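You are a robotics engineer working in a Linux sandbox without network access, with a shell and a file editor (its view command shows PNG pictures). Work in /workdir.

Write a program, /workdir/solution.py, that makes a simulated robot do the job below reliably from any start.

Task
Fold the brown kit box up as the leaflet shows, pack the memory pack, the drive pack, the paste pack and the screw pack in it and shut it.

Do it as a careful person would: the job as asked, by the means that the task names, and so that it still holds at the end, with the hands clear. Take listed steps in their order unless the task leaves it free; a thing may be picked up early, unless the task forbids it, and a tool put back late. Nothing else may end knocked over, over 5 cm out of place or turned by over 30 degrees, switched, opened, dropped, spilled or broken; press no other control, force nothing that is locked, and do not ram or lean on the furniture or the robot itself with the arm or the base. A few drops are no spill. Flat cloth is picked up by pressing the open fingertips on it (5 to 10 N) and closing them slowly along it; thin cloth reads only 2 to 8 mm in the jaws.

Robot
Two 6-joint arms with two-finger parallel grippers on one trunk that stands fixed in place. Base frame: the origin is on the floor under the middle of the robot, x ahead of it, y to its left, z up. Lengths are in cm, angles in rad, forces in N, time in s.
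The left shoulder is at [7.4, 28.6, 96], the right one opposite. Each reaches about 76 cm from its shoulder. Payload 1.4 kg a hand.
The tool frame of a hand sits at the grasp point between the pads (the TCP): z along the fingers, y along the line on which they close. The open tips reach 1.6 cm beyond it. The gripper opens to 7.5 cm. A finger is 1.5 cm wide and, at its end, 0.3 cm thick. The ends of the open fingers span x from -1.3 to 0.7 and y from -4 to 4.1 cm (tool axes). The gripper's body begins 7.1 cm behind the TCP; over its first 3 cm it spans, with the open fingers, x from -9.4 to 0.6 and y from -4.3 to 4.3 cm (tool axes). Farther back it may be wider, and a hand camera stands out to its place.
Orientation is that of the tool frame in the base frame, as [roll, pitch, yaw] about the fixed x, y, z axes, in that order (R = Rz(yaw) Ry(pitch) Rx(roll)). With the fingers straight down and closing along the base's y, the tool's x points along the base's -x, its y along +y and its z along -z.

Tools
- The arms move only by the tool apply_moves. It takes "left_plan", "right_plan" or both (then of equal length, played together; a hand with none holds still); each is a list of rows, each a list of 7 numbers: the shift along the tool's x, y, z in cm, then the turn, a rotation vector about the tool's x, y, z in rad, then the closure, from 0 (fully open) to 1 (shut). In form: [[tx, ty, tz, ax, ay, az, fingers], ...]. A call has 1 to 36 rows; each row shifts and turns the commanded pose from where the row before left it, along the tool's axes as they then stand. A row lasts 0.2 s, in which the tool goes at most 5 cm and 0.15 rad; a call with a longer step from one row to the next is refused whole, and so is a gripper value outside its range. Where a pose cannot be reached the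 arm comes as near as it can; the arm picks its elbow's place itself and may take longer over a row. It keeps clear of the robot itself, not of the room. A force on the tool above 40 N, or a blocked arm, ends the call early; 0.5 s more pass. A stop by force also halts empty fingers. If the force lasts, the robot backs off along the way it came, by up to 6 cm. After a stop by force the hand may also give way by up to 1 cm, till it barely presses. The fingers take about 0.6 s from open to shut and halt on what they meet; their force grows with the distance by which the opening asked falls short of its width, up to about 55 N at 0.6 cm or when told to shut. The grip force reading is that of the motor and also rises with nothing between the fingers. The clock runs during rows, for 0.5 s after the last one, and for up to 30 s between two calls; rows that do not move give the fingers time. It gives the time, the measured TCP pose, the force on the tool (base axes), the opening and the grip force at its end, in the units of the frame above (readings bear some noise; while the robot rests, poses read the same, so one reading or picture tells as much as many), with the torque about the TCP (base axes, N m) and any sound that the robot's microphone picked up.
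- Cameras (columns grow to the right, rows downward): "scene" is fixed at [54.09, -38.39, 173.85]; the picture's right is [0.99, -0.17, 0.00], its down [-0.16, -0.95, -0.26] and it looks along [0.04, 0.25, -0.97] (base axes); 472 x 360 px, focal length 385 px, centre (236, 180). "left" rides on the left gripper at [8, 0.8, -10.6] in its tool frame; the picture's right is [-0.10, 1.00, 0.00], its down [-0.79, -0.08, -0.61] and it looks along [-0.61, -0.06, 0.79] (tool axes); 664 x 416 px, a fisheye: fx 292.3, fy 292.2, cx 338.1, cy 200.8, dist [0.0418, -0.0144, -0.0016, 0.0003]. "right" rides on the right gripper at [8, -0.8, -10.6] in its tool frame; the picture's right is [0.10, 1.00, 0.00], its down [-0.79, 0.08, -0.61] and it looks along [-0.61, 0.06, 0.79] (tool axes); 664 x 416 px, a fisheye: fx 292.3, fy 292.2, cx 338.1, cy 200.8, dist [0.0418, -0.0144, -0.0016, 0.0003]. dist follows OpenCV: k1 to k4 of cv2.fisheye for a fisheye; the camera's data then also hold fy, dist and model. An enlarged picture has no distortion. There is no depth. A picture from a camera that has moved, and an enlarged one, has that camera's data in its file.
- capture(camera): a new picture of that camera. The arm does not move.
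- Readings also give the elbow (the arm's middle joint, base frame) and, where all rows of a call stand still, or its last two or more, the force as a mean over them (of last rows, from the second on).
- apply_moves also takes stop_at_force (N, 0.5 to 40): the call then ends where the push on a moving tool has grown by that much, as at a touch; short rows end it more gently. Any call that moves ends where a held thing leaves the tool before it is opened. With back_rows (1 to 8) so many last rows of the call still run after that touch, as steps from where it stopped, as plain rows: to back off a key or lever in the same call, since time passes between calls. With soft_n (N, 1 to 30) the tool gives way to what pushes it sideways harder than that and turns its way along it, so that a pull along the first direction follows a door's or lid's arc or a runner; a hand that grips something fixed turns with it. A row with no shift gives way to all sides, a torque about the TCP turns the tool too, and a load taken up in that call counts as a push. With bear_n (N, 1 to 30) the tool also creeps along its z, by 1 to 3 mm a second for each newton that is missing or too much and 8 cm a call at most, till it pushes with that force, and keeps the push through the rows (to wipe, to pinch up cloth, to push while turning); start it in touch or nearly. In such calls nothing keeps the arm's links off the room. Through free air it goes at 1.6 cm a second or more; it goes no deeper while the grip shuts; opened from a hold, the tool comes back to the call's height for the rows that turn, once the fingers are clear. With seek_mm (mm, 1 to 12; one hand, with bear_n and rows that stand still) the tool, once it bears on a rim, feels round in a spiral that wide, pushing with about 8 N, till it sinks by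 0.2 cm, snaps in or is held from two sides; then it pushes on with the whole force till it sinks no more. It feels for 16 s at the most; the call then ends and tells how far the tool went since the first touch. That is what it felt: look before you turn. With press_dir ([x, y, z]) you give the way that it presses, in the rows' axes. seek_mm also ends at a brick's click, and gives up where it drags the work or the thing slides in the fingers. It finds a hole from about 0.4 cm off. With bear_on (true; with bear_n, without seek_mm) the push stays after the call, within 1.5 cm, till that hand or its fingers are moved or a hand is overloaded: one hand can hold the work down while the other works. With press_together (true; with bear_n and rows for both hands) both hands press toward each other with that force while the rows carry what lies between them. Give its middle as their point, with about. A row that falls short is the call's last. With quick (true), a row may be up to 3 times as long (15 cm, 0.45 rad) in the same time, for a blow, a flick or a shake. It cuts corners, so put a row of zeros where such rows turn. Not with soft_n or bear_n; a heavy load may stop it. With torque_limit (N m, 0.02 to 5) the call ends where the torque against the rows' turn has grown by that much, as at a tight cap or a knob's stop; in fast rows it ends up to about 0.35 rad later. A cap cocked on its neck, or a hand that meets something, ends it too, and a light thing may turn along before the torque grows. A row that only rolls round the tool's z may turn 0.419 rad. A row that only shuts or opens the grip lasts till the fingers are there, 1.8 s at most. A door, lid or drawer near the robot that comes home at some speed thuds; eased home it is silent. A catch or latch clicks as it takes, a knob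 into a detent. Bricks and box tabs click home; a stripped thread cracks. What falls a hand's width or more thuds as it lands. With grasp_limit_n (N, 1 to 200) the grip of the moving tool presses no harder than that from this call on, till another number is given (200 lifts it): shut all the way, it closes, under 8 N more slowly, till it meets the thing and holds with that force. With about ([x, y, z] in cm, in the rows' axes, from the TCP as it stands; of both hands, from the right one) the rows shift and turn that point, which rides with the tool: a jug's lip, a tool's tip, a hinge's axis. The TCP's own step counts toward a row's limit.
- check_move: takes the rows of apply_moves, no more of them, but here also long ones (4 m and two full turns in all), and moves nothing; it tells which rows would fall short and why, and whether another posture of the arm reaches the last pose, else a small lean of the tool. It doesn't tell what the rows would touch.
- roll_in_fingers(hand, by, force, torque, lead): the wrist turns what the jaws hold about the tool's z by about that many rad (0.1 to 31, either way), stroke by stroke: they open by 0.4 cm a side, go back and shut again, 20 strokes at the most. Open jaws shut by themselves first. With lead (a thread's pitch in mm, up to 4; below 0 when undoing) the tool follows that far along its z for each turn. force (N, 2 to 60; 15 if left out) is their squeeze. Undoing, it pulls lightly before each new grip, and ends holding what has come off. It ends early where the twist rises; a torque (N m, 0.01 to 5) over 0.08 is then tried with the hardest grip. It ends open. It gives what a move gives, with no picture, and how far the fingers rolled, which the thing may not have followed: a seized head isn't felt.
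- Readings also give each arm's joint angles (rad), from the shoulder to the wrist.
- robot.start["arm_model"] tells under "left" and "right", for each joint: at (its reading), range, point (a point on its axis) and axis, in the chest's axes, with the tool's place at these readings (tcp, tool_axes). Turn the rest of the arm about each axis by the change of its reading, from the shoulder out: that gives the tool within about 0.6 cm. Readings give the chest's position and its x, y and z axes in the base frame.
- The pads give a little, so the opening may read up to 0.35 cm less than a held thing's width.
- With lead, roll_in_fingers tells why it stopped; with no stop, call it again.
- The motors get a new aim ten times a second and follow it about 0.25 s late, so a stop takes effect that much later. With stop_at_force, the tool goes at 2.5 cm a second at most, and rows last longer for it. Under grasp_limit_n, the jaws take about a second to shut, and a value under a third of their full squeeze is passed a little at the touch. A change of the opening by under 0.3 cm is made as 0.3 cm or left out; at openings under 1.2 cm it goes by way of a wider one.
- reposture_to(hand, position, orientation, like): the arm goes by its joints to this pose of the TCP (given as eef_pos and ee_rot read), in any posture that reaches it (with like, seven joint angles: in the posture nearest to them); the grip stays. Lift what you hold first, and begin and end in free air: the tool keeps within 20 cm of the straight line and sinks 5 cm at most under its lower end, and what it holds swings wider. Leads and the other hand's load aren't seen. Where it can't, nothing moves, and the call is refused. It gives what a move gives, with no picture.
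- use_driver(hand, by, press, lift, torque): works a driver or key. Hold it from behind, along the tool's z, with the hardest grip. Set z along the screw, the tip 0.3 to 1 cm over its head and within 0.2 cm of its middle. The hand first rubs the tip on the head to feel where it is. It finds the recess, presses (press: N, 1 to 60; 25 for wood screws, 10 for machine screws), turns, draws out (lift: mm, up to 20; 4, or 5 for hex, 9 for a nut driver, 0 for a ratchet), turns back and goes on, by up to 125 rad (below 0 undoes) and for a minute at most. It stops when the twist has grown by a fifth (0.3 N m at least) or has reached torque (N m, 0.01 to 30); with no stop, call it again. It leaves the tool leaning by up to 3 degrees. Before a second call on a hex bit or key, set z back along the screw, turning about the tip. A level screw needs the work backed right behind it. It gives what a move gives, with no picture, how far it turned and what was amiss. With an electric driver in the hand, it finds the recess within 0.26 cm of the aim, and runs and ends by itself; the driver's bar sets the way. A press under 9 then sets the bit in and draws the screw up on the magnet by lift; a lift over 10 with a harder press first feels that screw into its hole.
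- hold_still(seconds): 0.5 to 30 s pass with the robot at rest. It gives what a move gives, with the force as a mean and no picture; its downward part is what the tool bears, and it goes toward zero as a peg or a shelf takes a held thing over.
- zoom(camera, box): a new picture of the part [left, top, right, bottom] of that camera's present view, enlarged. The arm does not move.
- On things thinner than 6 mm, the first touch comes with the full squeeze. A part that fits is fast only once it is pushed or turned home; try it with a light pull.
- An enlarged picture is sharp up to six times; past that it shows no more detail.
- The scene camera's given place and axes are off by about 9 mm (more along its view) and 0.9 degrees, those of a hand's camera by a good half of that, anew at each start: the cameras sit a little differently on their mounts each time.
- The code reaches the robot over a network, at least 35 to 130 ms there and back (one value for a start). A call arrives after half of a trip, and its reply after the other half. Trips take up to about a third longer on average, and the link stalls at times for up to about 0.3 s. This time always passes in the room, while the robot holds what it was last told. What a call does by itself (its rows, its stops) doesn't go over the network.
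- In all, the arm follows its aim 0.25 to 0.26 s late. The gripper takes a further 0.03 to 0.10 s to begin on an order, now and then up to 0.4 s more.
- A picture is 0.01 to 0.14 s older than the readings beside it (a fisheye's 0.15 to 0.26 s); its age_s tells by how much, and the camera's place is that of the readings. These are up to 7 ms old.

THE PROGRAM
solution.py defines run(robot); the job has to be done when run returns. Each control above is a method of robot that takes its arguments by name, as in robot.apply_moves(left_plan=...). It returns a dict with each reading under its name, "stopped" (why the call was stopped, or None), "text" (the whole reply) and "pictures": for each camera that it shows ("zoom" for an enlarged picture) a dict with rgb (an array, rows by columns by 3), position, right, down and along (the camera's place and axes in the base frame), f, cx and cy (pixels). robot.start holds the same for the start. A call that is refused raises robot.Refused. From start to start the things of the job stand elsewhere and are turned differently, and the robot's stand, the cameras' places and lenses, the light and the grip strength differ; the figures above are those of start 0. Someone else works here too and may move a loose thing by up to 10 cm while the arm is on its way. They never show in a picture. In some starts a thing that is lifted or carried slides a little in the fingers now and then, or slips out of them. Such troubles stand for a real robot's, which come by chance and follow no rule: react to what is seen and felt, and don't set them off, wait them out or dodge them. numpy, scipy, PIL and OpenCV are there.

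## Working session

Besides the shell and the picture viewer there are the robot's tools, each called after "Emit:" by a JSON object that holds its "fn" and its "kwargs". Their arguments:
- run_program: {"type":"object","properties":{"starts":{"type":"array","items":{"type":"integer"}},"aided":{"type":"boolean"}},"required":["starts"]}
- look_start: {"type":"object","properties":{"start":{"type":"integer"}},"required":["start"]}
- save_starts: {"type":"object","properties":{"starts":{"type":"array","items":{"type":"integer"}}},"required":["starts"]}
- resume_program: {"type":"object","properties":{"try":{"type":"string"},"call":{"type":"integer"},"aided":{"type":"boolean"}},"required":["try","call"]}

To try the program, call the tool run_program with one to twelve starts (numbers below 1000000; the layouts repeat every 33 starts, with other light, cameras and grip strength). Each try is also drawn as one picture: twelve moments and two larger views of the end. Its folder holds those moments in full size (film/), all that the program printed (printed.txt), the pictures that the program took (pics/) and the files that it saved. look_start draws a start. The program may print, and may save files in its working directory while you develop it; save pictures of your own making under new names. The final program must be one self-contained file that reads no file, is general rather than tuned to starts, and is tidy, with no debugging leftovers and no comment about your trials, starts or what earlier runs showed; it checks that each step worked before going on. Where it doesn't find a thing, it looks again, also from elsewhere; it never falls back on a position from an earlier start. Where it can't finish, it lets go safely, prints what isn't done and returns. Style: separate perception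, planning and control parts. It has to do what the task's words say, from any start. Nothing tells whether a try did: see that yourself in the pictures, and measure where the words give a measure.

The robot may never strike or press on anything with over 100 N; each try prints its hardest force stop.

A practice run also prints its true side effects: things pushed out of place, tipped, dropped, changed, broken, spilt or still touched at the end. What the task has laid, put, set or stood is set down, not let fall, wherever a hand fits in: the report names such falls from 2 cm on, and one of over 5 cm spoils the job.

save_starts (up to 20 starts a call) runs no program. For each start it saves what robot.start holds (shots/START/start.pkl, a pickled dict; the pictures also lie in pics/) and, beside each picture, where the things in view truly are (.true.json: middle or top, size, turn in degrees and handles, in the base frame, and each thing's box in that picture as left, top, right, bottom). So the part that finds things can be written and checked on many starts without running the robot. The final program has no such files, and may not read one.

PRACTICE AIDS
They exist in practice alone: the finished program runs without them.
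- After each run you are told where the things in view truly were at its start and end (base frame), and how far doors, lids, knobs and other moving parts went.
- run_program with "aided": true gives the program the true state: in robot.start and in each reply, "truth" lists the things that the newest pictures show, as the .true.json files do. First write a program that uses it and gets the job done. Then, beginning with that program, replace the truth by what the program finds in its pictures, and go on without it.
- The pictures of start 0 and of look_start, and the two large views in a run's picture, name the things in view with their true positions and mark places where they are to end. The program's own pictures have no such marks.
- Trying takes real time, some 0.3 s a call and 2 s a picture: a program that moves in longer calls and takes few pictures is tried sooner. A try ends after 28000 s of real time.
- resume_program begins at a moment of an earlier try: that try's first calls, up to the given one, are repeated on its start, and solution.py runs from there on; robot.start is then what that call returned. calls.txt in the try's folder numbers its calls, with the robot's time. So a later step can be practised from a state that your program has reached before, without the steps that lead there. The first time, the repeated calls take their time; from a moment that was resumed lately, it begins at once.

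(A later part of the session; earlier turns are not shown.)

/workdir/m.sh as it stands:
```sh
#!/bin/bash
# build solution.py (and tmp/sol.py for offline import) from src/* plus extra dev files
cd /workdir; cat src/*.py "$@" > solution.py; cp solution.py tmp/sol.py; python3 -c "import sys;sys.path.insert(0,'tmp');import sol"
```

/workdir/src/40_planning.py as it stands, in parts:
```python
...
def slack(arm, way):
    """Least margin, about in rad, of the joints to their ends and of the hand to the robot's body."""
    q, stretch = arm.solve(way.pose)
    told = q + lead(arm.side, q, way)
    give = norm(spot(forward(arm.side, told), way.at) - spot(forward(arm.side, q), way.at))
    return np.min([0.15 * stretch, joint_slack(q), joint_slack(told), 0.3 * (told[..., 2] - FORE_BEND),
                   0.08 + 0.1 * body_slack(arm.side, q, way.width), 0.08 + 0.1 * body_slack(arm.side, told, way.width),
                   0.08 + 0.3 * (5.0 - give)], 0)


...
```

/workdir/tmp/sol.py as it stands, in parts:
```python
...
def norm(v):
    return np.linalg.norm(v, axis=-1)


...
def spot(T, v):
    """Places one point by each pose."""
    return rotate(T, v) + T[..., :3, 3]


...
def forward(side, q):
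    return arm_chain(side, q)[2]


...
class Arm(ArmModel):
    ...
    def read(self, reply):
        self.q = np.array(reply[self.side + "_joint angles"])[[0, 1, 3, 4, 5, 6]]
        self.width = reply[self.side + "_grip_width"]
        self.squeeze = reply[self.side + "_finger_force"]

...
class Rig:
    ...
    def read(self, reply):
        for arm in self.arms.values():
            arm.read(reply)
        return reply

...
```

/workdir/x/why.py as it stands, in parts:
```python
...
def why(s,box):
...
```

```bash
cd /workdir; cat src/45_strokes.py; cat x/spy.py x/t1.py x/feas.py x/why.py
```

```text
# ======================================================================== planning: strokes on the box

Stroke = namedtuple("Stroke", "cost parts")
Stroke.__doc__ = "One way to do a step: named lists of stops in the box frame, in their order."
Plan = namedtuple("Plan", "cost side parts hold")

CREASE_MOMENT = 0.85
LENGTH = {"side": 4.78, "wing": 3.89, "flap": 3.9, "front": 10.15}
SPAN = {"side": 11.7, "wing": 10.0, "flap": 16.4, "front": 18.3}
PLACES = {"side": (0, -2, 2, -4, 4), "wing": (0,), "flap": (0, -3, 3, -5.5, 5.5), "front": (0, -1.8, 1.8)}
TILTS = (0, -10, 10, -20, 20, -30, 30)
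FINGER_EDGES = np.array([[x, s * np.interp(z, BLADE_Z, BLADE_THICK), z] for z in np.arange(TIP, -2.5, -0.2)
                         for x in (0.45, np.interp(z, BLADE_Z, BLADE_BACK)) for s in (-1, 1)])


def kind(name):
    return name.rstrip("LR")


def overfold(rest):
    """How far a crease has to be bent to spring back to this angle."""
    return float(np.interp(rest, [0, 7, 25, 46, 92, 99], [10, 25, 53, 83, 163, 180]))


def astride(frame, face, tilt):
    """Makes stops for jaws that close along the frame's x; they lean in toward -x, and tilt along its y."""
    def stop(x, z, lean=0.0, push=(0, 0), width=OPEN, finger=1, out=0.0):
        R = ry(-rad(lean)) @ rx(rad(tilt)) @ np.array([[0, face, 0], [face, 0, 0], [0, 0, -1.0]])
        at = [-0.4 * np.sign(R[2, 0]) * (tilt != 0), finger * face * (width / 2 + out), TIP]
        return placed(frame, touch(R, at, [x, 0, z], width, [push[0], 0, push[1]]))

    return stop


def jaw_frames(name, places):
    for along, face, tilt in itertools.product(places, (1, -1), TILTS):
        yield abs(along) * 0.05 + (tilt / 30) ** 2, astride(crease(name) @ pose([0, along, 0]), face, tilt)


def fold_strokes(name, rest, goal):
    """A pad takes the flap's edge along by friction, then comes again under the edge and sweeps it over."""
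    L = LENGTH[kind(name)]
    moment = CREASE_MOMENT * SPAN[kind(name)]
    need = moment / L
    hard = max(6.5, 2.2 * need)
    radius = max(0.7 * L, L - 2)
    for cost, stop in jaw_frames(name, PLACES[kind(name)]):
        def hover(z):
            return float(np.clip(np.degrees((z - CARD - 0.3) / OPEN), -4.5, 12 if L > OPEN else 90))

        def arc(angle, below, lean, force):
            a = rad(angle)
            push = -force * np.cos(a) - need * np.sin(a), need * np.cos(a) - force * np.sin(a)
            return stop(L * np.cos(a), L * np.sin(a) - below, lean, push)

        parts, start = {}, rest
        if rest < 3.5:
            top = 22 if L > OPEN else 30
            parts["near"] = [stop(L + 1, 1.3, -4.5), stop(L + 0.9, 0.3, -4.5), stop(L + 0.9, 0, -4.5, (0, -4))]
            parts["load"] = [stop(L - 0.3, 0, -4.5, (-hard, -3))]
            parts["prise"] = [stop(L, 0, -4.5, (-hard, 0))] + [
                arc(a, 0, hover(L * np.sin(rad(a))), hard) for a in np.linspace(top / 3, top, 3)]
            parts["slip"] = [arc(top, 0, hover(L * np.sin(rad(top))), 0), stop(L + 1, L * np.sin(rad(top)) - 0.3, 0)]
            start = 7
        x, high = L * np.cos(rad(start)), L * np.sin(rad(start))
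        low = max(0, high - 1.3)
        lean = min(0, hover(low))
        parts["behind"] = [stop(x + 1, high + 1.3, lean), stop(x + 0.9, low + 0.3, lean),
                           stop(x + 0.9, low, lean, (0, -3 * (low == 0)))]
        parts["lift"] = [stop(x - 0.2, low, lean, (-np.interp(start, [10, 40], [hard, need]), -2 * (low == 0)))] + [
            arc(a, high - low, min(0, hover(L * np.sin(rad(a)) - high + low)), np.interp(a, [15, 60], [hard - 1, 1.5]))
            for a in (15, 25, 40, 55) if a > start + 3]
        over = np.linspace(max(75, start + 10), goal, max(2, int((goal - 55) / 20)))
        parts["over"] = [stop(radius * np.cos(a) + CARD / 2 * np.sin(a), CARD / 2 * (1 - np.cos(a)) + radius * np.sin(a),
                              -2 * (a > 2.5), moment / radius * np.array([-np.sin(a), min(0, np.cos(a))]))
                         for a in rad(over)]
        if goal > 120:
            parts["away"] = [stop(-0.6 * radius, radius), stop(0.9, radius + 0.6), stop(1.5, L + 1.5)]
        else:
            parts["away"] = [stop(0.45 * L, 0.7 * L), stop(0.8 * L + 0.5, 0.7 * L), stop(0.8 * L + 0.5, 0.85 * L + 1.5)]
        yield Stroke(cost, parts)


def ear_strokes(name, angles, goal):
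    """The shut fingers swing an ear round its upright crease."""
    F = frames({**angles, name: 0})[PANELS[name].parent] @ crease(name)
    down = F[:3, 1] * -np.sign(F[2, 1])
    rest = angles[name]
    for pitch, bearing, yaw in [(90, 0, y) for y in range(0, 360, 20)] + list(
            itertools.product((75, 60), range(0, 360, 45), range(0, 360, 45))):
        R = pointing(pitch, bearing, yaw)
        edges = (FINGER_EDGES - [0, 0, TIP]) @ R.T
        sunk = FINGER_EDGES[edges @ down > -1.7]

        def stop(angle, off=0.0, force=0.0, lift=0.0):
            swung = F @ pose(R=ry(-rad(angle)))
            ahead = swung[:3, 2]
            at = sunk[np.argmax(sunk @ R.T @ ahead)]
            place = spot(swung, [3.3, 0, -CARD / 2 - off]) - down * (0.4 + lift - (R @ (at - [0, 0, TIP])) @ down)
            return touch(R, at, place, 0, force * ahead)

        sweep = np.linspace(rest, goal, int((goal - rest) / 22) + 2)
        back = np.linspace(goal, max(80, rest), 4)
        yield Stroke(((90 - pitch) / 30) ** 2, {
            "near": [stop(rest, 0.9, lift=3), stop(rest, 0.9)],
            "over": [stop(a, force=1.1) for a in sweep],
            "away": [stop(a) for a in back[1:]] + [stop(back[-1], 0.5), stop(back[-1], 0.5, lift=3)]})


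def tuck_strokes(angles):
    """One finger pushes the inner wall up, over and down, while the other comes to back the front wall."""
    r0 = rad(angles["front"])
    bent = rad(angles["top"] + angles["inner"])
    for cost, stop in jaw_frames("front", (0, -1, 1)):
        def push(front, over, off=0.0, force=0.0, width=6.0, lean=-15):
            a = front + over
            x, z = 5.0 * np.cos(front) + 3.4 * np.cos(a), 0.14 + 5.0 * np.sin(front) + 3.4 * np.sin(a)
            off += 0.14 + 0.3 * np.sin(over / 2)
            return stop(x + off * np.sin(a), z - off * np.cos(a), lean, force * np.array([-np.sin(a), np.cos(a)]),
                        width, -1, 0.25)

        def squeeze(x, z, lean, force):
            return stop(x, z, lean, force, (0.1 - x) / np.cos(rad(lean)), -1)

        edge = 5 * np.cos(r0) + 5.5 * np.cos(r0 + bent), 5 * np.sin(r0) + 5.5 * np.sin(r0 + bent)
        first = stop(edge[0] + 1.3, edge[1] - 1.8, -15, width=6.0, finger=-1, out=0.25)
        up = rad(90)
        yield Stroke(cost, {
            "near": [shifted(first, 3.5 * UP), first],
            "over": [push(a, bent, force=2) for a in rad(np.array([70, 90])) if a > r0 + 0.2]
            + [push(up, a, force=4) for a in rad(np.array([25, 50, 70])) if a > bent]
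            + [squeeze(-4.1, 5.2, -15, (0, -4))],
            "down": [squeeze(-3.9, 4.2, -12, (0, -4)), squeeze(-3.2, 3.1, -6, (0, -3)), squeeze(-2.2, 2.3, 0, (0, -1.5)),
                     squeeze(-1.3, 1.9, 0, (0, 0))],
            "away": [stop(-0.4, 1.9, width=3.0, finger=0), stop(-0.4, 6.5, width=3.0, finger=0)]})


def raise_strokes(angles):
    """A pad on the standing flap takes the lid and the back wall up."""
    for cost, stop in jaw_frames("back", (0, -3, 3, -5.5, 5.5)):
        def arc(angle, off=0.0, force=0.0):
            corner = spot(inv(crease("back")) @ frames({**angles, "back": angle})["flap"], [0, 22.24 + 0.7, -0.14 - off])
            a = rad(angle)
            push = -force * np.cos(a) - force / 4 * np.sin(a), force / 4 * np.cos(a) - force * np.sin(a)
            return stop(corner[0], corner[2], -3, push)

        rest = angles["back"]
        yield Stroke(cost, {
            "near": [shifted(arc(rest, 1), 4.5 * UP), arc(rest, 1)],
            "over": [arc(rest, 0, 4)] + [arc(a, 0, 4) for a in np.linspace(rest, 88, 7)[1:]],
            "away": [arc(a, 0, 2.5) for a in (75, 60, 48)] + [arc(46, 1.5), shifted(arc(46, 1.5), 4 * UP)]})


def shut_strokes(angles):
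    """A finger behind the lid pushes it up and over, and down onto the box."""
    for cost, stop in jaw_frames("back", (0, -3, 3, -5.5, 5.5)):
        def behind(back, lid, r=8.5, off=0.0, force=0.0, width=OPEN):
            p = spot(inv(crease("back")) @ frames({"back": back, "lid": lid})["lid"], [0, 10.95 + r, -0.14 - off])
            a = rad(back + lid)
            return stop(p[0], p[2], 0, force * np.array([-np.sin(a), min(0, np.cos(a))]), width)

        rest, bent = angles["back"], angles["lid"]
        edge = behind(rest, bent, 11.4)
        first = shifted(edge, [0, 1.2, -2.0])
        yield Stroke(cost, {
            "near": [shifted(first, 4 * UP), first],
            "over": [behind(a, bent, force=1.3) for a in (75, 90) if a > rest + 15]
            + [behind(90, a, force=1.8) for a in (15, 30, 45) if a > bent + 5],
            "down": [behind(back, lid, force=2) for back, lid in ((86, 62), (82, 75), (80, 83), (82, 88), (88, 90))],
            "home": [behind(90, 90, force=8)],
            "away": [behind(90, 90, off=0.5), behind(90, 90, off=5)]})


HOLD_SPOTS = ([("floor", (u, v)) for u in (-6, -3, 0, 3, 6) for v in (-3, 0, 3.5)]
              + [(name, (u, v)) for name, v in (("back", 8.5), ("lid", 13), ("lid", 17), ("front", -8.5), ("inner", -14))
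                 for u in (-6, -3, 0, 3, 6)])
HOLD_TURNS = [(90, 0, roll) for roll in range(-90, 91, 30)] + list(
    itertools.product((75, 62, 50), (0, -30, 30, -60, 60), (0, -50, 50, -90, 90))) + [(40, 0, -90), (40, 0, 90)]


def fingertip(R):
    """The corner of the shut fingers' end that comes down first."""
    return np.array([0.4, 0.25, TIP]) * [-np.tanh(8 * R[2, 0]), -np.tanh(8 * R[2, 1]), 1]


class Step:
    """A step's strokes, with the places where the other hand could hold the blank down meanwhile."""

    def __init__(self, room, strokes, moving, swing, holds=None):
        self.room = room
        still = standing(room.angles, skip=moving)
        self.strokes, keys = [], []
        for stroke in sorted(strokes, key=lambda s: s.cost):
            ways = stacked([way for part in stroke.parts.values() for way in part])
            lowest = apply(ways.pose, on_hand(HAND_CORNERS, ways.width))[..., 2].min()
            if lowest > 0.3 and card_margin(ways, still).min() > 0.25:
                self.strokes.append(stroke)
                keys.append(ways)
        self.ways = stacked(keys) if keys else None
        self.card = np.vstack([standing({**room.angles, **change}) for change in [{}, *swing]])
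        level = frames(room.angles)
        self.holds = holds if holds is not None else [
            (spot(level[name], [*at, CARD / 2]), -UP) for name, at in HOLD_SPOTS
            if name not in moving and spot(level[name], [*at, 0])[2] < 0.5]

    def presses(self, ways):
        """How hard each hold has to press to keep the blank from sliding or turning."""
        points, forces = spot(ways.pose, ways.at)[:, :2], ways.force[:, :2]
        places = np.array([place[:2] for place, _ in self.holds])
        arms = points - places[:, None]
        twist = arms[..., 0] * forces[:, 1] - arms[..., 1] * forces[:, 0]
        return np.maximum(8, np.hypot(norm(forces), twist / 10).max(1) / 0.55)

    def plan(self, rig, box, tries=4):
        """The best way to do the step with the box at this pose, or None."""
        if self.ways is None:
            return None
        ways, options = placed(box, self.ways), []
        for side in SIDES:
            q, stretch = inverse(side, ways.pose)
            rough = np.flatnonzero(np.minimum(joint_slack(q) + 0.05, stretch).min(1) > 0)
            if len(rough):
                least = slack(rig[side], picked(ways, rough)).min(1)
                options += [(self.strokes[i].cost + 6 * max(0, 0.25 - s), side, i) for i, s in zip(rough, least) if s > 0.07]
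        for cost, side, i in sorted(options):
            arm, own = rig[side], picked(ways, i)
            if self.room.margin(arm, arm.joints_for(own.pose), own.width).min() < 0.6:
                continue
            hold = None
            if self.holds:
                hold = self.plan_hold(rig[OTHER[side]], box, stop_balls(arm, own), self.presses(picked(self.ways, i)))
            if hold or not self.holds:
                parts = {name: [placed(box, way) for way in part] for name, part in self.strokes[i].parts.items()}
                return Plan(cost + (hold[0] if hold else 0), side, parts, hold and hold[1])
            tries -= 1
            if not tries:
                break
        return None

    def plan_hold(self, arm, box, rival, presses):
        places = apply(box, [place for place, _ in self.holds])
        toward = places - arm_base(arm.side)
        turns = np.array([pointing(*angles) for angles in HOLD_TURNS])
        R = (rz(np.arctan2(toward[:, 1], toward[:, 0]))[:, None] @ turns).reshape(-1, 3, 3)
        which, at = np.repeat(np.arange(len(places)), len(turns)), np.tile([fingertip(T) for T in turns], (len(places), 1))
        force = rotate(box, np.array([way for _, way in self.holds])) * presses[:, None]
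        ways = Way(pose(places[which] - rotate(R, at), R), np.zeros(len(R)), force[which], at)
        q, stretch = inverse(arm.side, ways.pose)
        cost = presses[which] / 10 + 1 + R[:, 2, 2] + 4 * np.maximum(0, 0.3 - joint_slack(q))
        order = [i for i in np.argsort(cost) if stretch[i] > 0.3 and joint_slack(q[i]) > 0.05 and presses[which[i]] < 22]
        card, rival = apply(box, self.card), rival.reshape(-1, len(BALL_RADII), 3)
        for batch in np.array_split(np.array(order, int), len(order) // 60 + 1):
            for coarse in (rival[::8], rival):
                if len(batch):
                    batch = batch[apart(balls(arm, q[batch] - arm.errors[:6], np.zeros(len(batch))), coarse) > 1]
            if len(batch):
                batch = batch[slack(arm, picked(ways, batch)) > 0.07]
            for i in batch:
                way = picked(ways, i)
                if (card_margin(way, card) > 0.8 and apart(stop_balls(arm, way), rival).min() > 1
                        and self.room.margin(arm, arm.joints_for(way.pose), 0.0) > 1):
                    return cost[i], [shifted(unloaded(way), -2 * unit(way.force)), unloaded(way), way]
        return None


def fold_step(room, name, goal):
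    strokes = fold_strokes(name, room.angles[name], goal)
    return Step(room, strokes, family(name), [{name: a} for a in np.linspace(20, goal, 4)])


def ear_step(room, name, goal):
    return Step(room, ear_strokes(name, room.angles, goal), [name], [{name: a} for a in (45, 90, 130, goal)])


def tuck_step(room):
    swing = [{"front": 90, "top": a / 2, "inner": a / 2} for a in (0, 45, 90, 135)]
    return Step(room, tuck_strokes(room.angles), family("front"), swing)


def raise_step(room):
    return Step(room, raise_strokes(room.angles), family("back"), [{"back": a} for a in (45, 90)])


def shut_step(room):
    return Step(room, shut_strokes(room.angles), family("back"), [{"back": 90, "lid": a} for a in (0, 45, 70, 90)], [])

import pickle,time
np.set_printoptions(precision=2,suppress=True,linewidth=170)
TRUE_NAME={'front':'front wall','top':'wall top','inner':'inner wall','back':'back wall','lid':'lid','flap':'lid flap','sideL':'left side','sideR':'right side','earL':'left front ear','earR':'right front ear','heelL':'left back ear','heelR':'right back ear','wingL':'left lid wing','wingR':'right lid wing'}
class Spy:
    def __init__(s,robot):
        s.r=robot; s.start=robot.start; s.Refused=robot.Refused; s.truth={}; s.t=0; s.n=0; s.take(robot.start)
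    def take(s,r):
        s.t=r.get('t',s.t); s.last=r
        for t in r.get('truth',[]) or []: s.truth[t['name'].replace('brown kit box ','')]=t
    def __getattr__(s,name):
        def call(**kw):
            try: r=getattr(s.r,name)(**kw)
            except s.Refused as e: print('  REFUSED',name,str(e)[:100]); raise
            s.take(r); s.n+=1
            if name in('apply_moves','reposture_to','hold_still'):
                odd=[l for l in r['text'].split('\n') if l and not l.startswith(('t:','left_','right_','chest','left joints','right joints','stops so far'))]
                if odd: print('  !!',s.t,str(odd)[:130])
            return r
        return call
    def box(s):
        b=s.truth['brown kit box']; return pose([*b['centre'][:2],74],rz(np.radians(b['yaw'])))
    def angles(s): return {n:s.truth[TRUE_NAME[n]]['now'] if TRUE_NAME[n] in s.truth else 0. for n in HINGES}
    def say(s,*names):
        b=s.truth['brown kit box']
        return f"[{b['centre'][0]},{b['centre'][1]},{b['yaw']:.0f}"+(f" TILT{b['tilt']}" if b['tilt'] else '')+'] '+' '.join(f"{k}={v:.0f}" for k,v in s.angles().items() if abs(v)>1.5 and (not names or k in names))
def save_state(spy,rig,tag,extra=None):
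    pickle.dump((spy.n,{k:dict(a.__dict__,goal=tuple(a.goal)) for k,a in rig.arms.items()},spy.truth,extra),open(f'state_{tag}.pkl','wb')); print('#',tag,'call',spy.n)
def load_state(spy,rig,run,tag):
    spy.n,A,truth,extra=pickle.load(open(f'/workdir/runs/{run}/state_{tag}.pkl','rb'))
    for k,d in A.items(): rig[k].__dict__.update(d,goal=Way(*d['goal']))
    spy.truth=truth; spy.take(spy.start); return extra
def scene_at(spy,p,half):
    if not hasattr(scene_at,'c'): scene_at.c=spy.start.get('pictures',{}).get('scene') or spy.capture(camera='scene')['pictures']['scene']
    c=scene_at.c; d=np.asarray(p)-c['position'];z=d@c['along'];u=c['cx']+c['f']*(d@c['right'])/z;v=c['cy']+c['f']*(d@c['down'])/z;h=half*c['f']/z
    return spy.zoom(camera='scene',box=[float(x) for x in(max(0,u-h*1.3),max(0,v-h),min(472,u+h*1.3),min(360,v+h))])
CAL={0: {'left': [0.007, -0.0118, 0.0042, 0.0602, -0.0042, -0.015, 1.7726, 0.3076, -0.4436, -0.207, 0.0277, -0.025, -0.0017, 0.0004, 0.0021], 'right': [-0.0158, -0.0143, 0.007, 0.005, -0.0115, 0.0174, -0.0397, 0.2711, -0.1185, -0.4584, 0.2258, -0.3472, 0.0007, 0.0008, 0.0041]}, 9: {'left': [0.0002, -0.0171, 0.0109, -0.0198, 0.0222, -0.0137, 0.0078, -0.3492, 0.0386, 0.1447, 0.4, 0.1203, -0.0097, -0.0019, -0.0013], 'right': [0.0079, -0.0133, 0.0028, 0.0323, 0.0258, 0.0589, 1.1338, -0.2319, -0.2032, -0.1028, -0.0909, -0.7378, 0.0009, -0.009, -0.0026]}, 20: {'left': [0.0115, -0.0235, 0.0162, 0.057, 0.0467, 0.0521, 1.9381, -0.6013, -0.4282, -0.087, 0.1868, -0.0783, -0.0006, 0.003, 0.0005], 'right': [0.0055, -0.0124, -0.0031, 0.0374, 0.0492, 0.0161, 0.4564, 0.3793, -0.314, -0.8678, 0.1001, 0.8943, -0.0002, -0.0016, 0.0035]}}
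def run(robot):
    spy=Spy(robot); rig=Rig(spy); room=Room()
    t,A,truth,extra=pickle.load(open('/workdir/runs/027_start9/state_placed.pkl','rb'))
    for k,d in A.items(): rig[k].__dict__.update(d,goal=Way(*d['goal']))
    spy.truth=truth; spy.n=12; room.box=spy.box()
    for k in SIDES: rig.park(room,k)
    spy.capture(camera='scene'); save_state(spy,rig,'parked')
    p=spot(room.box,[5,0,CARD]); d=p-arm_base('right'); R=pointing(52,np.degrees(np.arctan2(d[1],d[0])),0)
    W=lambda P:touch(R,fingertip(R),p,0,[0,0,-P])
    rig.travel(room,'right',shifted(W(0),2*UP)); rig.move('right',W(0)); a=rig['right']
    for P in (6,9,12,14,16,18,20,23,26):
        ok=rig.move('right',W(P)); print(P,'give',gap(a.aim,forward('right',a.q)),'miss',a.miss,'felt',a.felt(),spy.last['right_ft_force'])
        if not ok: break
    rig.move('right',W(0),shifted(W(0),1*UP)); room.box=spy.box(); p=spot(room.box,[5,0,CARD]); rig.move('right',shifted(W(0),1*UP),W(0),W(9))
    stop=astride(room.box@crease('sideL'),1,0); L=4.78; b=rig['left']
    rig.travel(room,'left',stop(L+1,1.3,-4.5)); rig.move('left',stop(L+.9,.3,-4.5),stop(L+.9,0,-4.5,(0,-4)),step=.5)
    rig.move('left',stop(L-.2,0,-4.5,(-4.5,-2)),stop(L-.2,0,-4.5,(-4,0)),step=.5); print(b.miss,b.felt(),spy.say())
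    for a_ in (6,12,18,24,30,36,42):
        z=L*np.sin(rad(a_)); c,s=np.cos(rad(a_)),np.sin(rad(a_))
        rig.move('left',stop(L*c-.2,z,np.degrees((z-.58)/7.5),(-4*c-2*s,2*c-4*s)),step=.5); print(a_,b.miss,room.box[:3,:3].T@b.felt(),spy.say())
        if spy.angles()['sideL']<a_/2: break
    rig.move('left',stop(L+1,3,0)); room.box=spy.box(); stop=astride(room.box@crease('sideL'),1,0); print(spy.say())
    rig.move('left',stop(L+.9,0,-4.5,(0,-1)),step=.6)
    for N in (3,4,5,6,7,8,9):
        rig.move('left',stop(L-.2,0.05,-4.5,(-N,0)),step=.5); print(N,room.box[:3,:3].T@b.felt(),room.box[:3,:3].T@a.felt(),spy.say())
import sys,time,pickle; sys.path.insert(0,'/workdir/tmp')
from sol import *
class R: start=pickle.load(open('/workdir/shots/9/start.pkl','rb'))
rig=Rig(R); room=Room()
def steps(room):
    A=room.angles
    for n in ('sideL','sideR'):
        yield n,fold_step(room,n,158); A[n]=88
    for n in ('earL','earR','heelL','heelR'):
        yield n,ear_step(room,n,150); A[n]=85
    yield 'front',fold_step(room,'front',88); A['front']=46
    yield 'tuck',tuck_step(room); A.update(front=90,top=90,inner=90,earL=90,earR=90)
    for n in ('wingL','wingR','flap'):
        yield n,fold_step(room,n,175); A[n]=96
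    yield 'raise',raise_step(room); A['back']=46
    yield 'shut',shut_step(room)
if __name__=='__main__':
    poses=[(39,11,-34),(40,5,-35),(36,5,-60),(40,10,-60),(34,5,-90),(36,15,-90),(42,8,-10),(38,2,-10),(45,12,-45)]
    print(' '*12,*[f'{str(p):>14}' for p in poses])
    for n,s in steps(room):
        t=time.time(); out=[s.plan(rig,pose([x,y,74],rz(rad(a)))) for x,y,a in poses]
        print(f'{n:6}{len(s.strokes):4}  ',*[f'{p.side[0]} {p.cost:4.1f}'.rjust(14) if p else '-'.rjust(14) for p in out],f'{time.time()-t:.1f}s')
from feas import *
def slack_parts(arm,way):
    q,stretch=arm.solve(way.pose); told=q+lead(arm.side,q,way)
    give=norm(spot(forward(arm.side,told),way.at)-spot(forward(arm.side,q),way.at))
    return np.array([.15*stretch,joint_slack(q),joint_slack(told),.3*(told[...,2]-FORE_BEND),.08+.1*body_slack(arm.side,q,way.width),.08+.1*body_slack(arm.side,told,way.width),.08+.3*(5-give)])
def why(s,box):
    ways=placed(box,s.ways)
    for side in SIDES:
        P=slack_parts(rig[side],ways); least=P.min((0,2)); order=np.argsort(-least)
        i=order[0]; print(' ',side,'ok',(least>.07).sum(),'best',P[:,i].min(1),'at',P[:,i].min(0).argmin())
        if least[i]>.07 and s.holds:
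            own=picked(ways,i); pr=s.presses(picked(s.ways,i)); arm=rig[OTHER[side]]; rival=stop_balls(rig[side],own).reshape(-1,len(BALL_RADII),3)
            places=apply(box,[p for p,_ in s.holds]); toward=places-arm_base(arm.side); turns=np.array([pointing(*a) for a in HOLD_TURNS])
            Rr=(rz(np.arctan2(toward[:,1],toward[:,0]))[:,None]@turns).reshape(-1,3,3); which=np.repeat(np.arange(len(places)),len(turns)); at=np.tile([fingertip(T) for T in turns],(len(places),1))
            W=Way(pose(places[which]-rotate(Rr,at),Rr),np.zeros(len(Rr)),-UP*pr[which,None],at); P=slack_parts(arm,W); ok=np.flatnonzero(P[:6].min(0)>.07)
            d=apart(balls(arm,arm.joints_for(W.pose[ok]),W.width[ok]),rival[::2]); c=card_margin(picked(W,ok),apply(box,s.card))
            print('   holds reach',len(ok),'give ok',(P[6,ok]>.07).sum(),'press ok',(pr[which[ok]]<22).sum(),'apart',(d>1).sum(),(d>0).sum(),(d>-1).sum(),'card',(c>.8).sum(),'apart&card',((d>1)&(c>.8)).sum(),'+press',((d>1)&(c>.8)&(pr[which[ok]]<22)).sum(),'+give',((d>1)&(c>.8)&(pr[which[ok]]<22)&(P[6,ok]>.07)).sum(),'minP',pr.min().round())
if __name__=='__main__':
  for n,s in steps(room):
    if n[:3] in('ear','hee','shu'): continue
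    for x,y,a in [(39,11,-34),(38,8,-60)]: print(n,x,y,a); why(s,pose([x,y,74],rz(rad(a))))
```

View /workdir/start0/pics/000_scene.png

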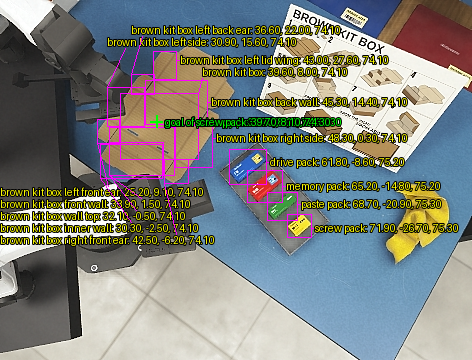

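View /workdir/tmp/leaf.png

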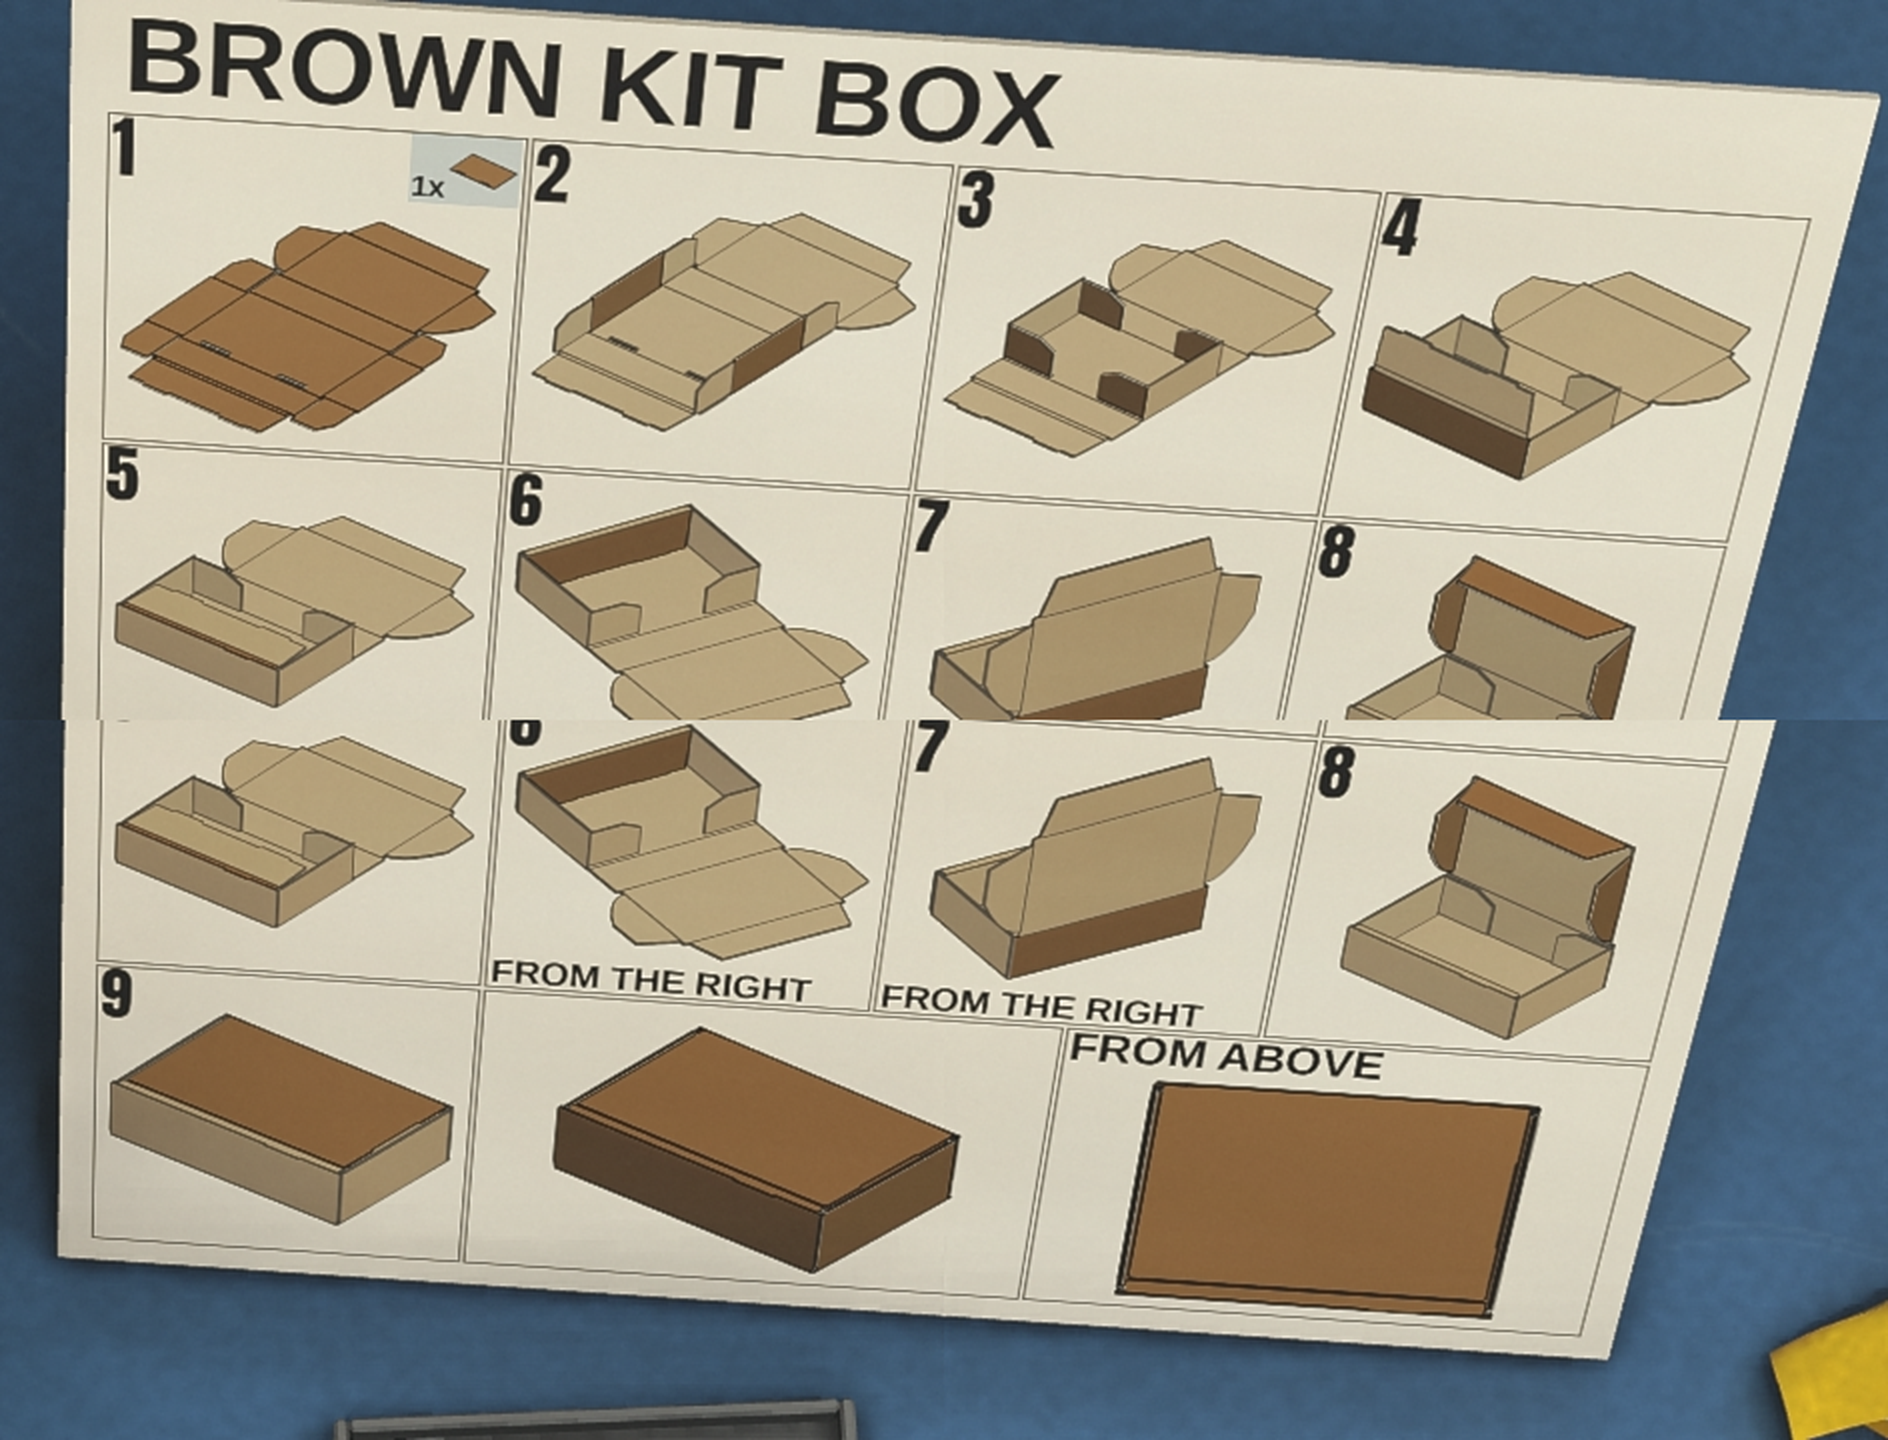

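```bash
cd /workdir; python3 - <<'E'
import re
p='src/40_planning.py'; s=open(p).read()
s=s.replace("""    give = norm(spot(forward(arm.side, told), way.at) - spot(forward(arm.side, q), way.at))
""","")
s=s.replace("0.08 + 0.3 * (5.0 - give)], 0)","0.08 + 4 * (0.25 - np.abs(told - q).max(-1))], 0)")
open(p,'w').write(s)
p='src/45_strokes.py'; s=open(p).read()
s=s.replace("np.maximum(8, np.hypot(norm(forces), twist / 10).max(1) / 0.55)","np.maximum(8, np.hypot(norm(forces), twist / 10).max(1) / 0.8)")
open(p,'w').write(s)
p='x/why.py'; s=open(p).read()
s=s.replace(".08+.3*(5-give)",".08+4*(.25-np.abs(told-q).max(-1))")
open(p,'w').write(s)
E
./m.sh x/spy.py x/t1.py; cd x; python3 feas.py
```

```text
              (39, 11, -34)   (40, 5, -35)   (36, 5, -60)  (40, 10, -60)   (34, 5, -90)  (36, 15, -90)   (42, 8, -10)   (38, 2, -10)  (45, 12, -45)
sideL   70           l  1.0         l  1.0         l  1.0         l  1.0         l  1.1         l  1.0         l  1.4         l  1.4         l  1.0 1.0s
sideR   70           l  2.1         r  1.6         r  1.6         r  1.7         r  1.4              -         l  2.2         l  1.6         r  2.2 3.0s
earL   121           l  0.9         l  0.9         r  1.1         l  1.0         l  0.8         l  0.8         l  0.9         l  0.9         l  0.9 0.7s
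earR   123           l  0.9         r  0.8         r  0.8         l  0.8         l  1.0         l  0.9         r  1.1         r  0.8         l  1.2 0.9s
heelL  124           l  0.8         l  0.8         l  0.8         l  0.8         l  0.8         l  0.8         l  0.8         l  0.8         l  0.8 0.5s
heelR  120           l  1.1         l  1.1         r  1.1         l  1.1         r  0.8         l  0.8         l  1.1         l  0.9         l  1.6 0.4s
front   26                -         r  0.8         r  1.6              -              -              -         r  1.3         r  0.8              - 1.5s
tuck    24           r  0.9         r  0.8              -              -              -              -         r  0.9         r  0.8              - 0.4s
wingL   13           l  1.5         l  1.2         l  1.1         l  1.3         l  1.5         l  1.3         l  1.5         l  1.1         l  1.9 0.7s
wingR   13           l  2.3              -              -              -         r  2.4              -         l  2.0         l  1.2              - 0.9s
flap    48           l  1.2         l  1.2         l  1.7         l  2.2              -              -         l  1.1         l  1.1         l  2.1 0.6s
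raise   70                -         l  1.4         l  1.4         l  1.8         l  2.0         l  1.7         l  1.3         l  1.1         l  1.8 7.6s
shut    70           l  0.0         l  0.1         l  0.3         l  0.4         l  0.7         l  0.3         l  0.1         l  0.1         l  0.4 0.1s
```

```bash
cd /workdir; cat maps.py | head -60; ls tmp | head -50
```

```text
import pickle,json,numpy as np,cv2
def truth(n):
    T={}
    for c in ['scene','left','right']:
        for t in json.load(open(f'shots/{n}/pics/000_{c}.true.json'))['things']: T[t['name']]=t
    return T
if __name__=='__main__':
  S=2.6
  tiles=[]
  for n in range(33):
    s=pickle.load(open(f'shots/{n}/start.pkl','rb'));p=s['pictures']['scene']
    ys=60-np.arange(int(120*S))/S; xs=100-np.arange(int(100*S))/S
    X,Y=np.meshgrid(xs,ys,indexing='ij')
    d=np.stack([X,Y,0*X+74],-1)-p['position']
    z=d@p['along'];u=p['cx']+p['f']*(d@p['right'])/z;v=p['cy']+p['f']*(d@p['down'])/z
    im=cv2.remap(p['rgb'],u.astype('f4'),v.astype('f4'),cv2.INTER_LINEAR)
    px=lambda x,y:(int((60-y)*S),int((100-x)*S))
    for y in (30,-30):
        cv2.circle(im,px(6,y),int(48*S),(255,0,255),1);cv2.circle(im,px(6,y),int(66*S),(0,255,0),1)
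    cv2.circle(im,px(40,0),3,(255,0,0),-1)
    cv2.putText(im,str(n),(5,20),0,0.7,(255,0,0),2)
    tiles.append(im)
    T=truth(n)
    print(n,[ (round(np.hypot(T[k]['centre'][0]-6,T[k]['centre'][1]-30)),round(np.hypot(T[k]['centre'][0]-6,T[k]['centre'][1]+30))) for k in ('brown kit box','drive pack','memory pack','paste pack','screw pack')])
  tiles+=[0*tiles[0]]*3
  im=np.vstack([np.hstack(tiles[i*6:i*6+6]) for i in range(6)])
  cv2.imwrite('tmp/s.png',im[...,::-1])
007_start0.pkl
007_start20.pkl
007_start9.pkl
a.py
leaf.png
rect.npy
s.png
sheet0.png
sheet1.png
sheet2.png
sol.py
views.pkl
```

```bash
cd /workdir; cat maps2.py; cat dev/util.py
```

```text
import pickle,json,numpy as np,cv2,sys
sys.path.insert(0,'dev')
from box0 import *
from maps import truth
S=2.7
tiles=[]
X0,Y0,A0=map(float,sys.argv[1:4])
for n in range(33):
    s=pickle.load(open(f'shots/{n}/start.pkl','rb'));p=s['pictures']['scene']
    ys=50-np.arange(int(85*S))/S; xs=85-np.arange(int(80*S))/S
    X,Y=np.meshgrid(xs,ys,indexing='ij')
    d=np.stack([X,Y,0*X+74],-1)-p['position']
    z=d@p['along'];u=p['cx']+p['f']*(d@p['right'])/z;v=p['cy']+p['f']*(d@p['down'])/z
    im=cv2.remap(p['rgb'],u.astype('f4'),v.astype('f4'),cv2.INTER_LINEAR)
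    px=lambda x,y:(int((50-y)*S),int((85-x)*S))
    B=pose([X0,Y0,0],rz(np.radians(A0)))
    for k in NAMES:
        P=apply(B,[(*q,0) for q in PANELS[k][3]]); cv2.polylines(im,[np.array([px(*q[:2]) for q in P])],True,(255,255,0) if k!='base' else (255,0,0),1)
    cv2.putText(im,str(n),(5,20),0,0.7,(255,0,0),2)
    tiles.append(im)
tiles+=[0*tiles[0]]*2
im=np.vstack([np.hstack(tiles[i*7:i*7+7]) for i in range(5)])
cv2.imwrite('tmp/s.png',im[...,::-1])
import json,numpy as np,cv2,glob,pickle
from PIL import Image
from kin import *
np.set_printoptions(precision=3,suppress=True,linewidth=170)
def load(f):
    f=f.replace('.png','').replace('.json','')
    p=json.load(open(f+'.json'))
    for k in ('position','right','down','along','dist'):
        if k in p: p[k]=np.array(p[k])
    p['rgb']=np.array(Image.open(f+'.png').convert('RGB')); return p
def cam_pose(p):
    U,_,Vt=np.linalg.svd(np.stack([p['right'],p['down'],p['along']],1)); return pose(p['position'],U@Vt)
def proj(p,pts,C=None):
    d=apply(inv(cam_pose(p) if C is None else C),pts)
    if p.get('model')=='fisheye':
        r=np.hypot(d[...,0],d[...,1])+1e-9; t=np.arctan2(r,d[...,2]); k=p['dist']
        s=t*(1+k[0]*t**2+k[1]*t**4+k[2]*t**6+k[3]*t**8)/r
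        return np.stack([p['cx']+p['f']*s*d[...,0],p['cy']+p['fy']*s*d[...,1]],-1)
    return np.stack([p['cx']+p['f']*d[...,0]/d[...,2],p['cy']+p['f']*d[...,1]/d[...,2]],-1)
```

```bash
cd /workdir; python3 maps2.py 39 7 -10
```

```text
(no output)
```

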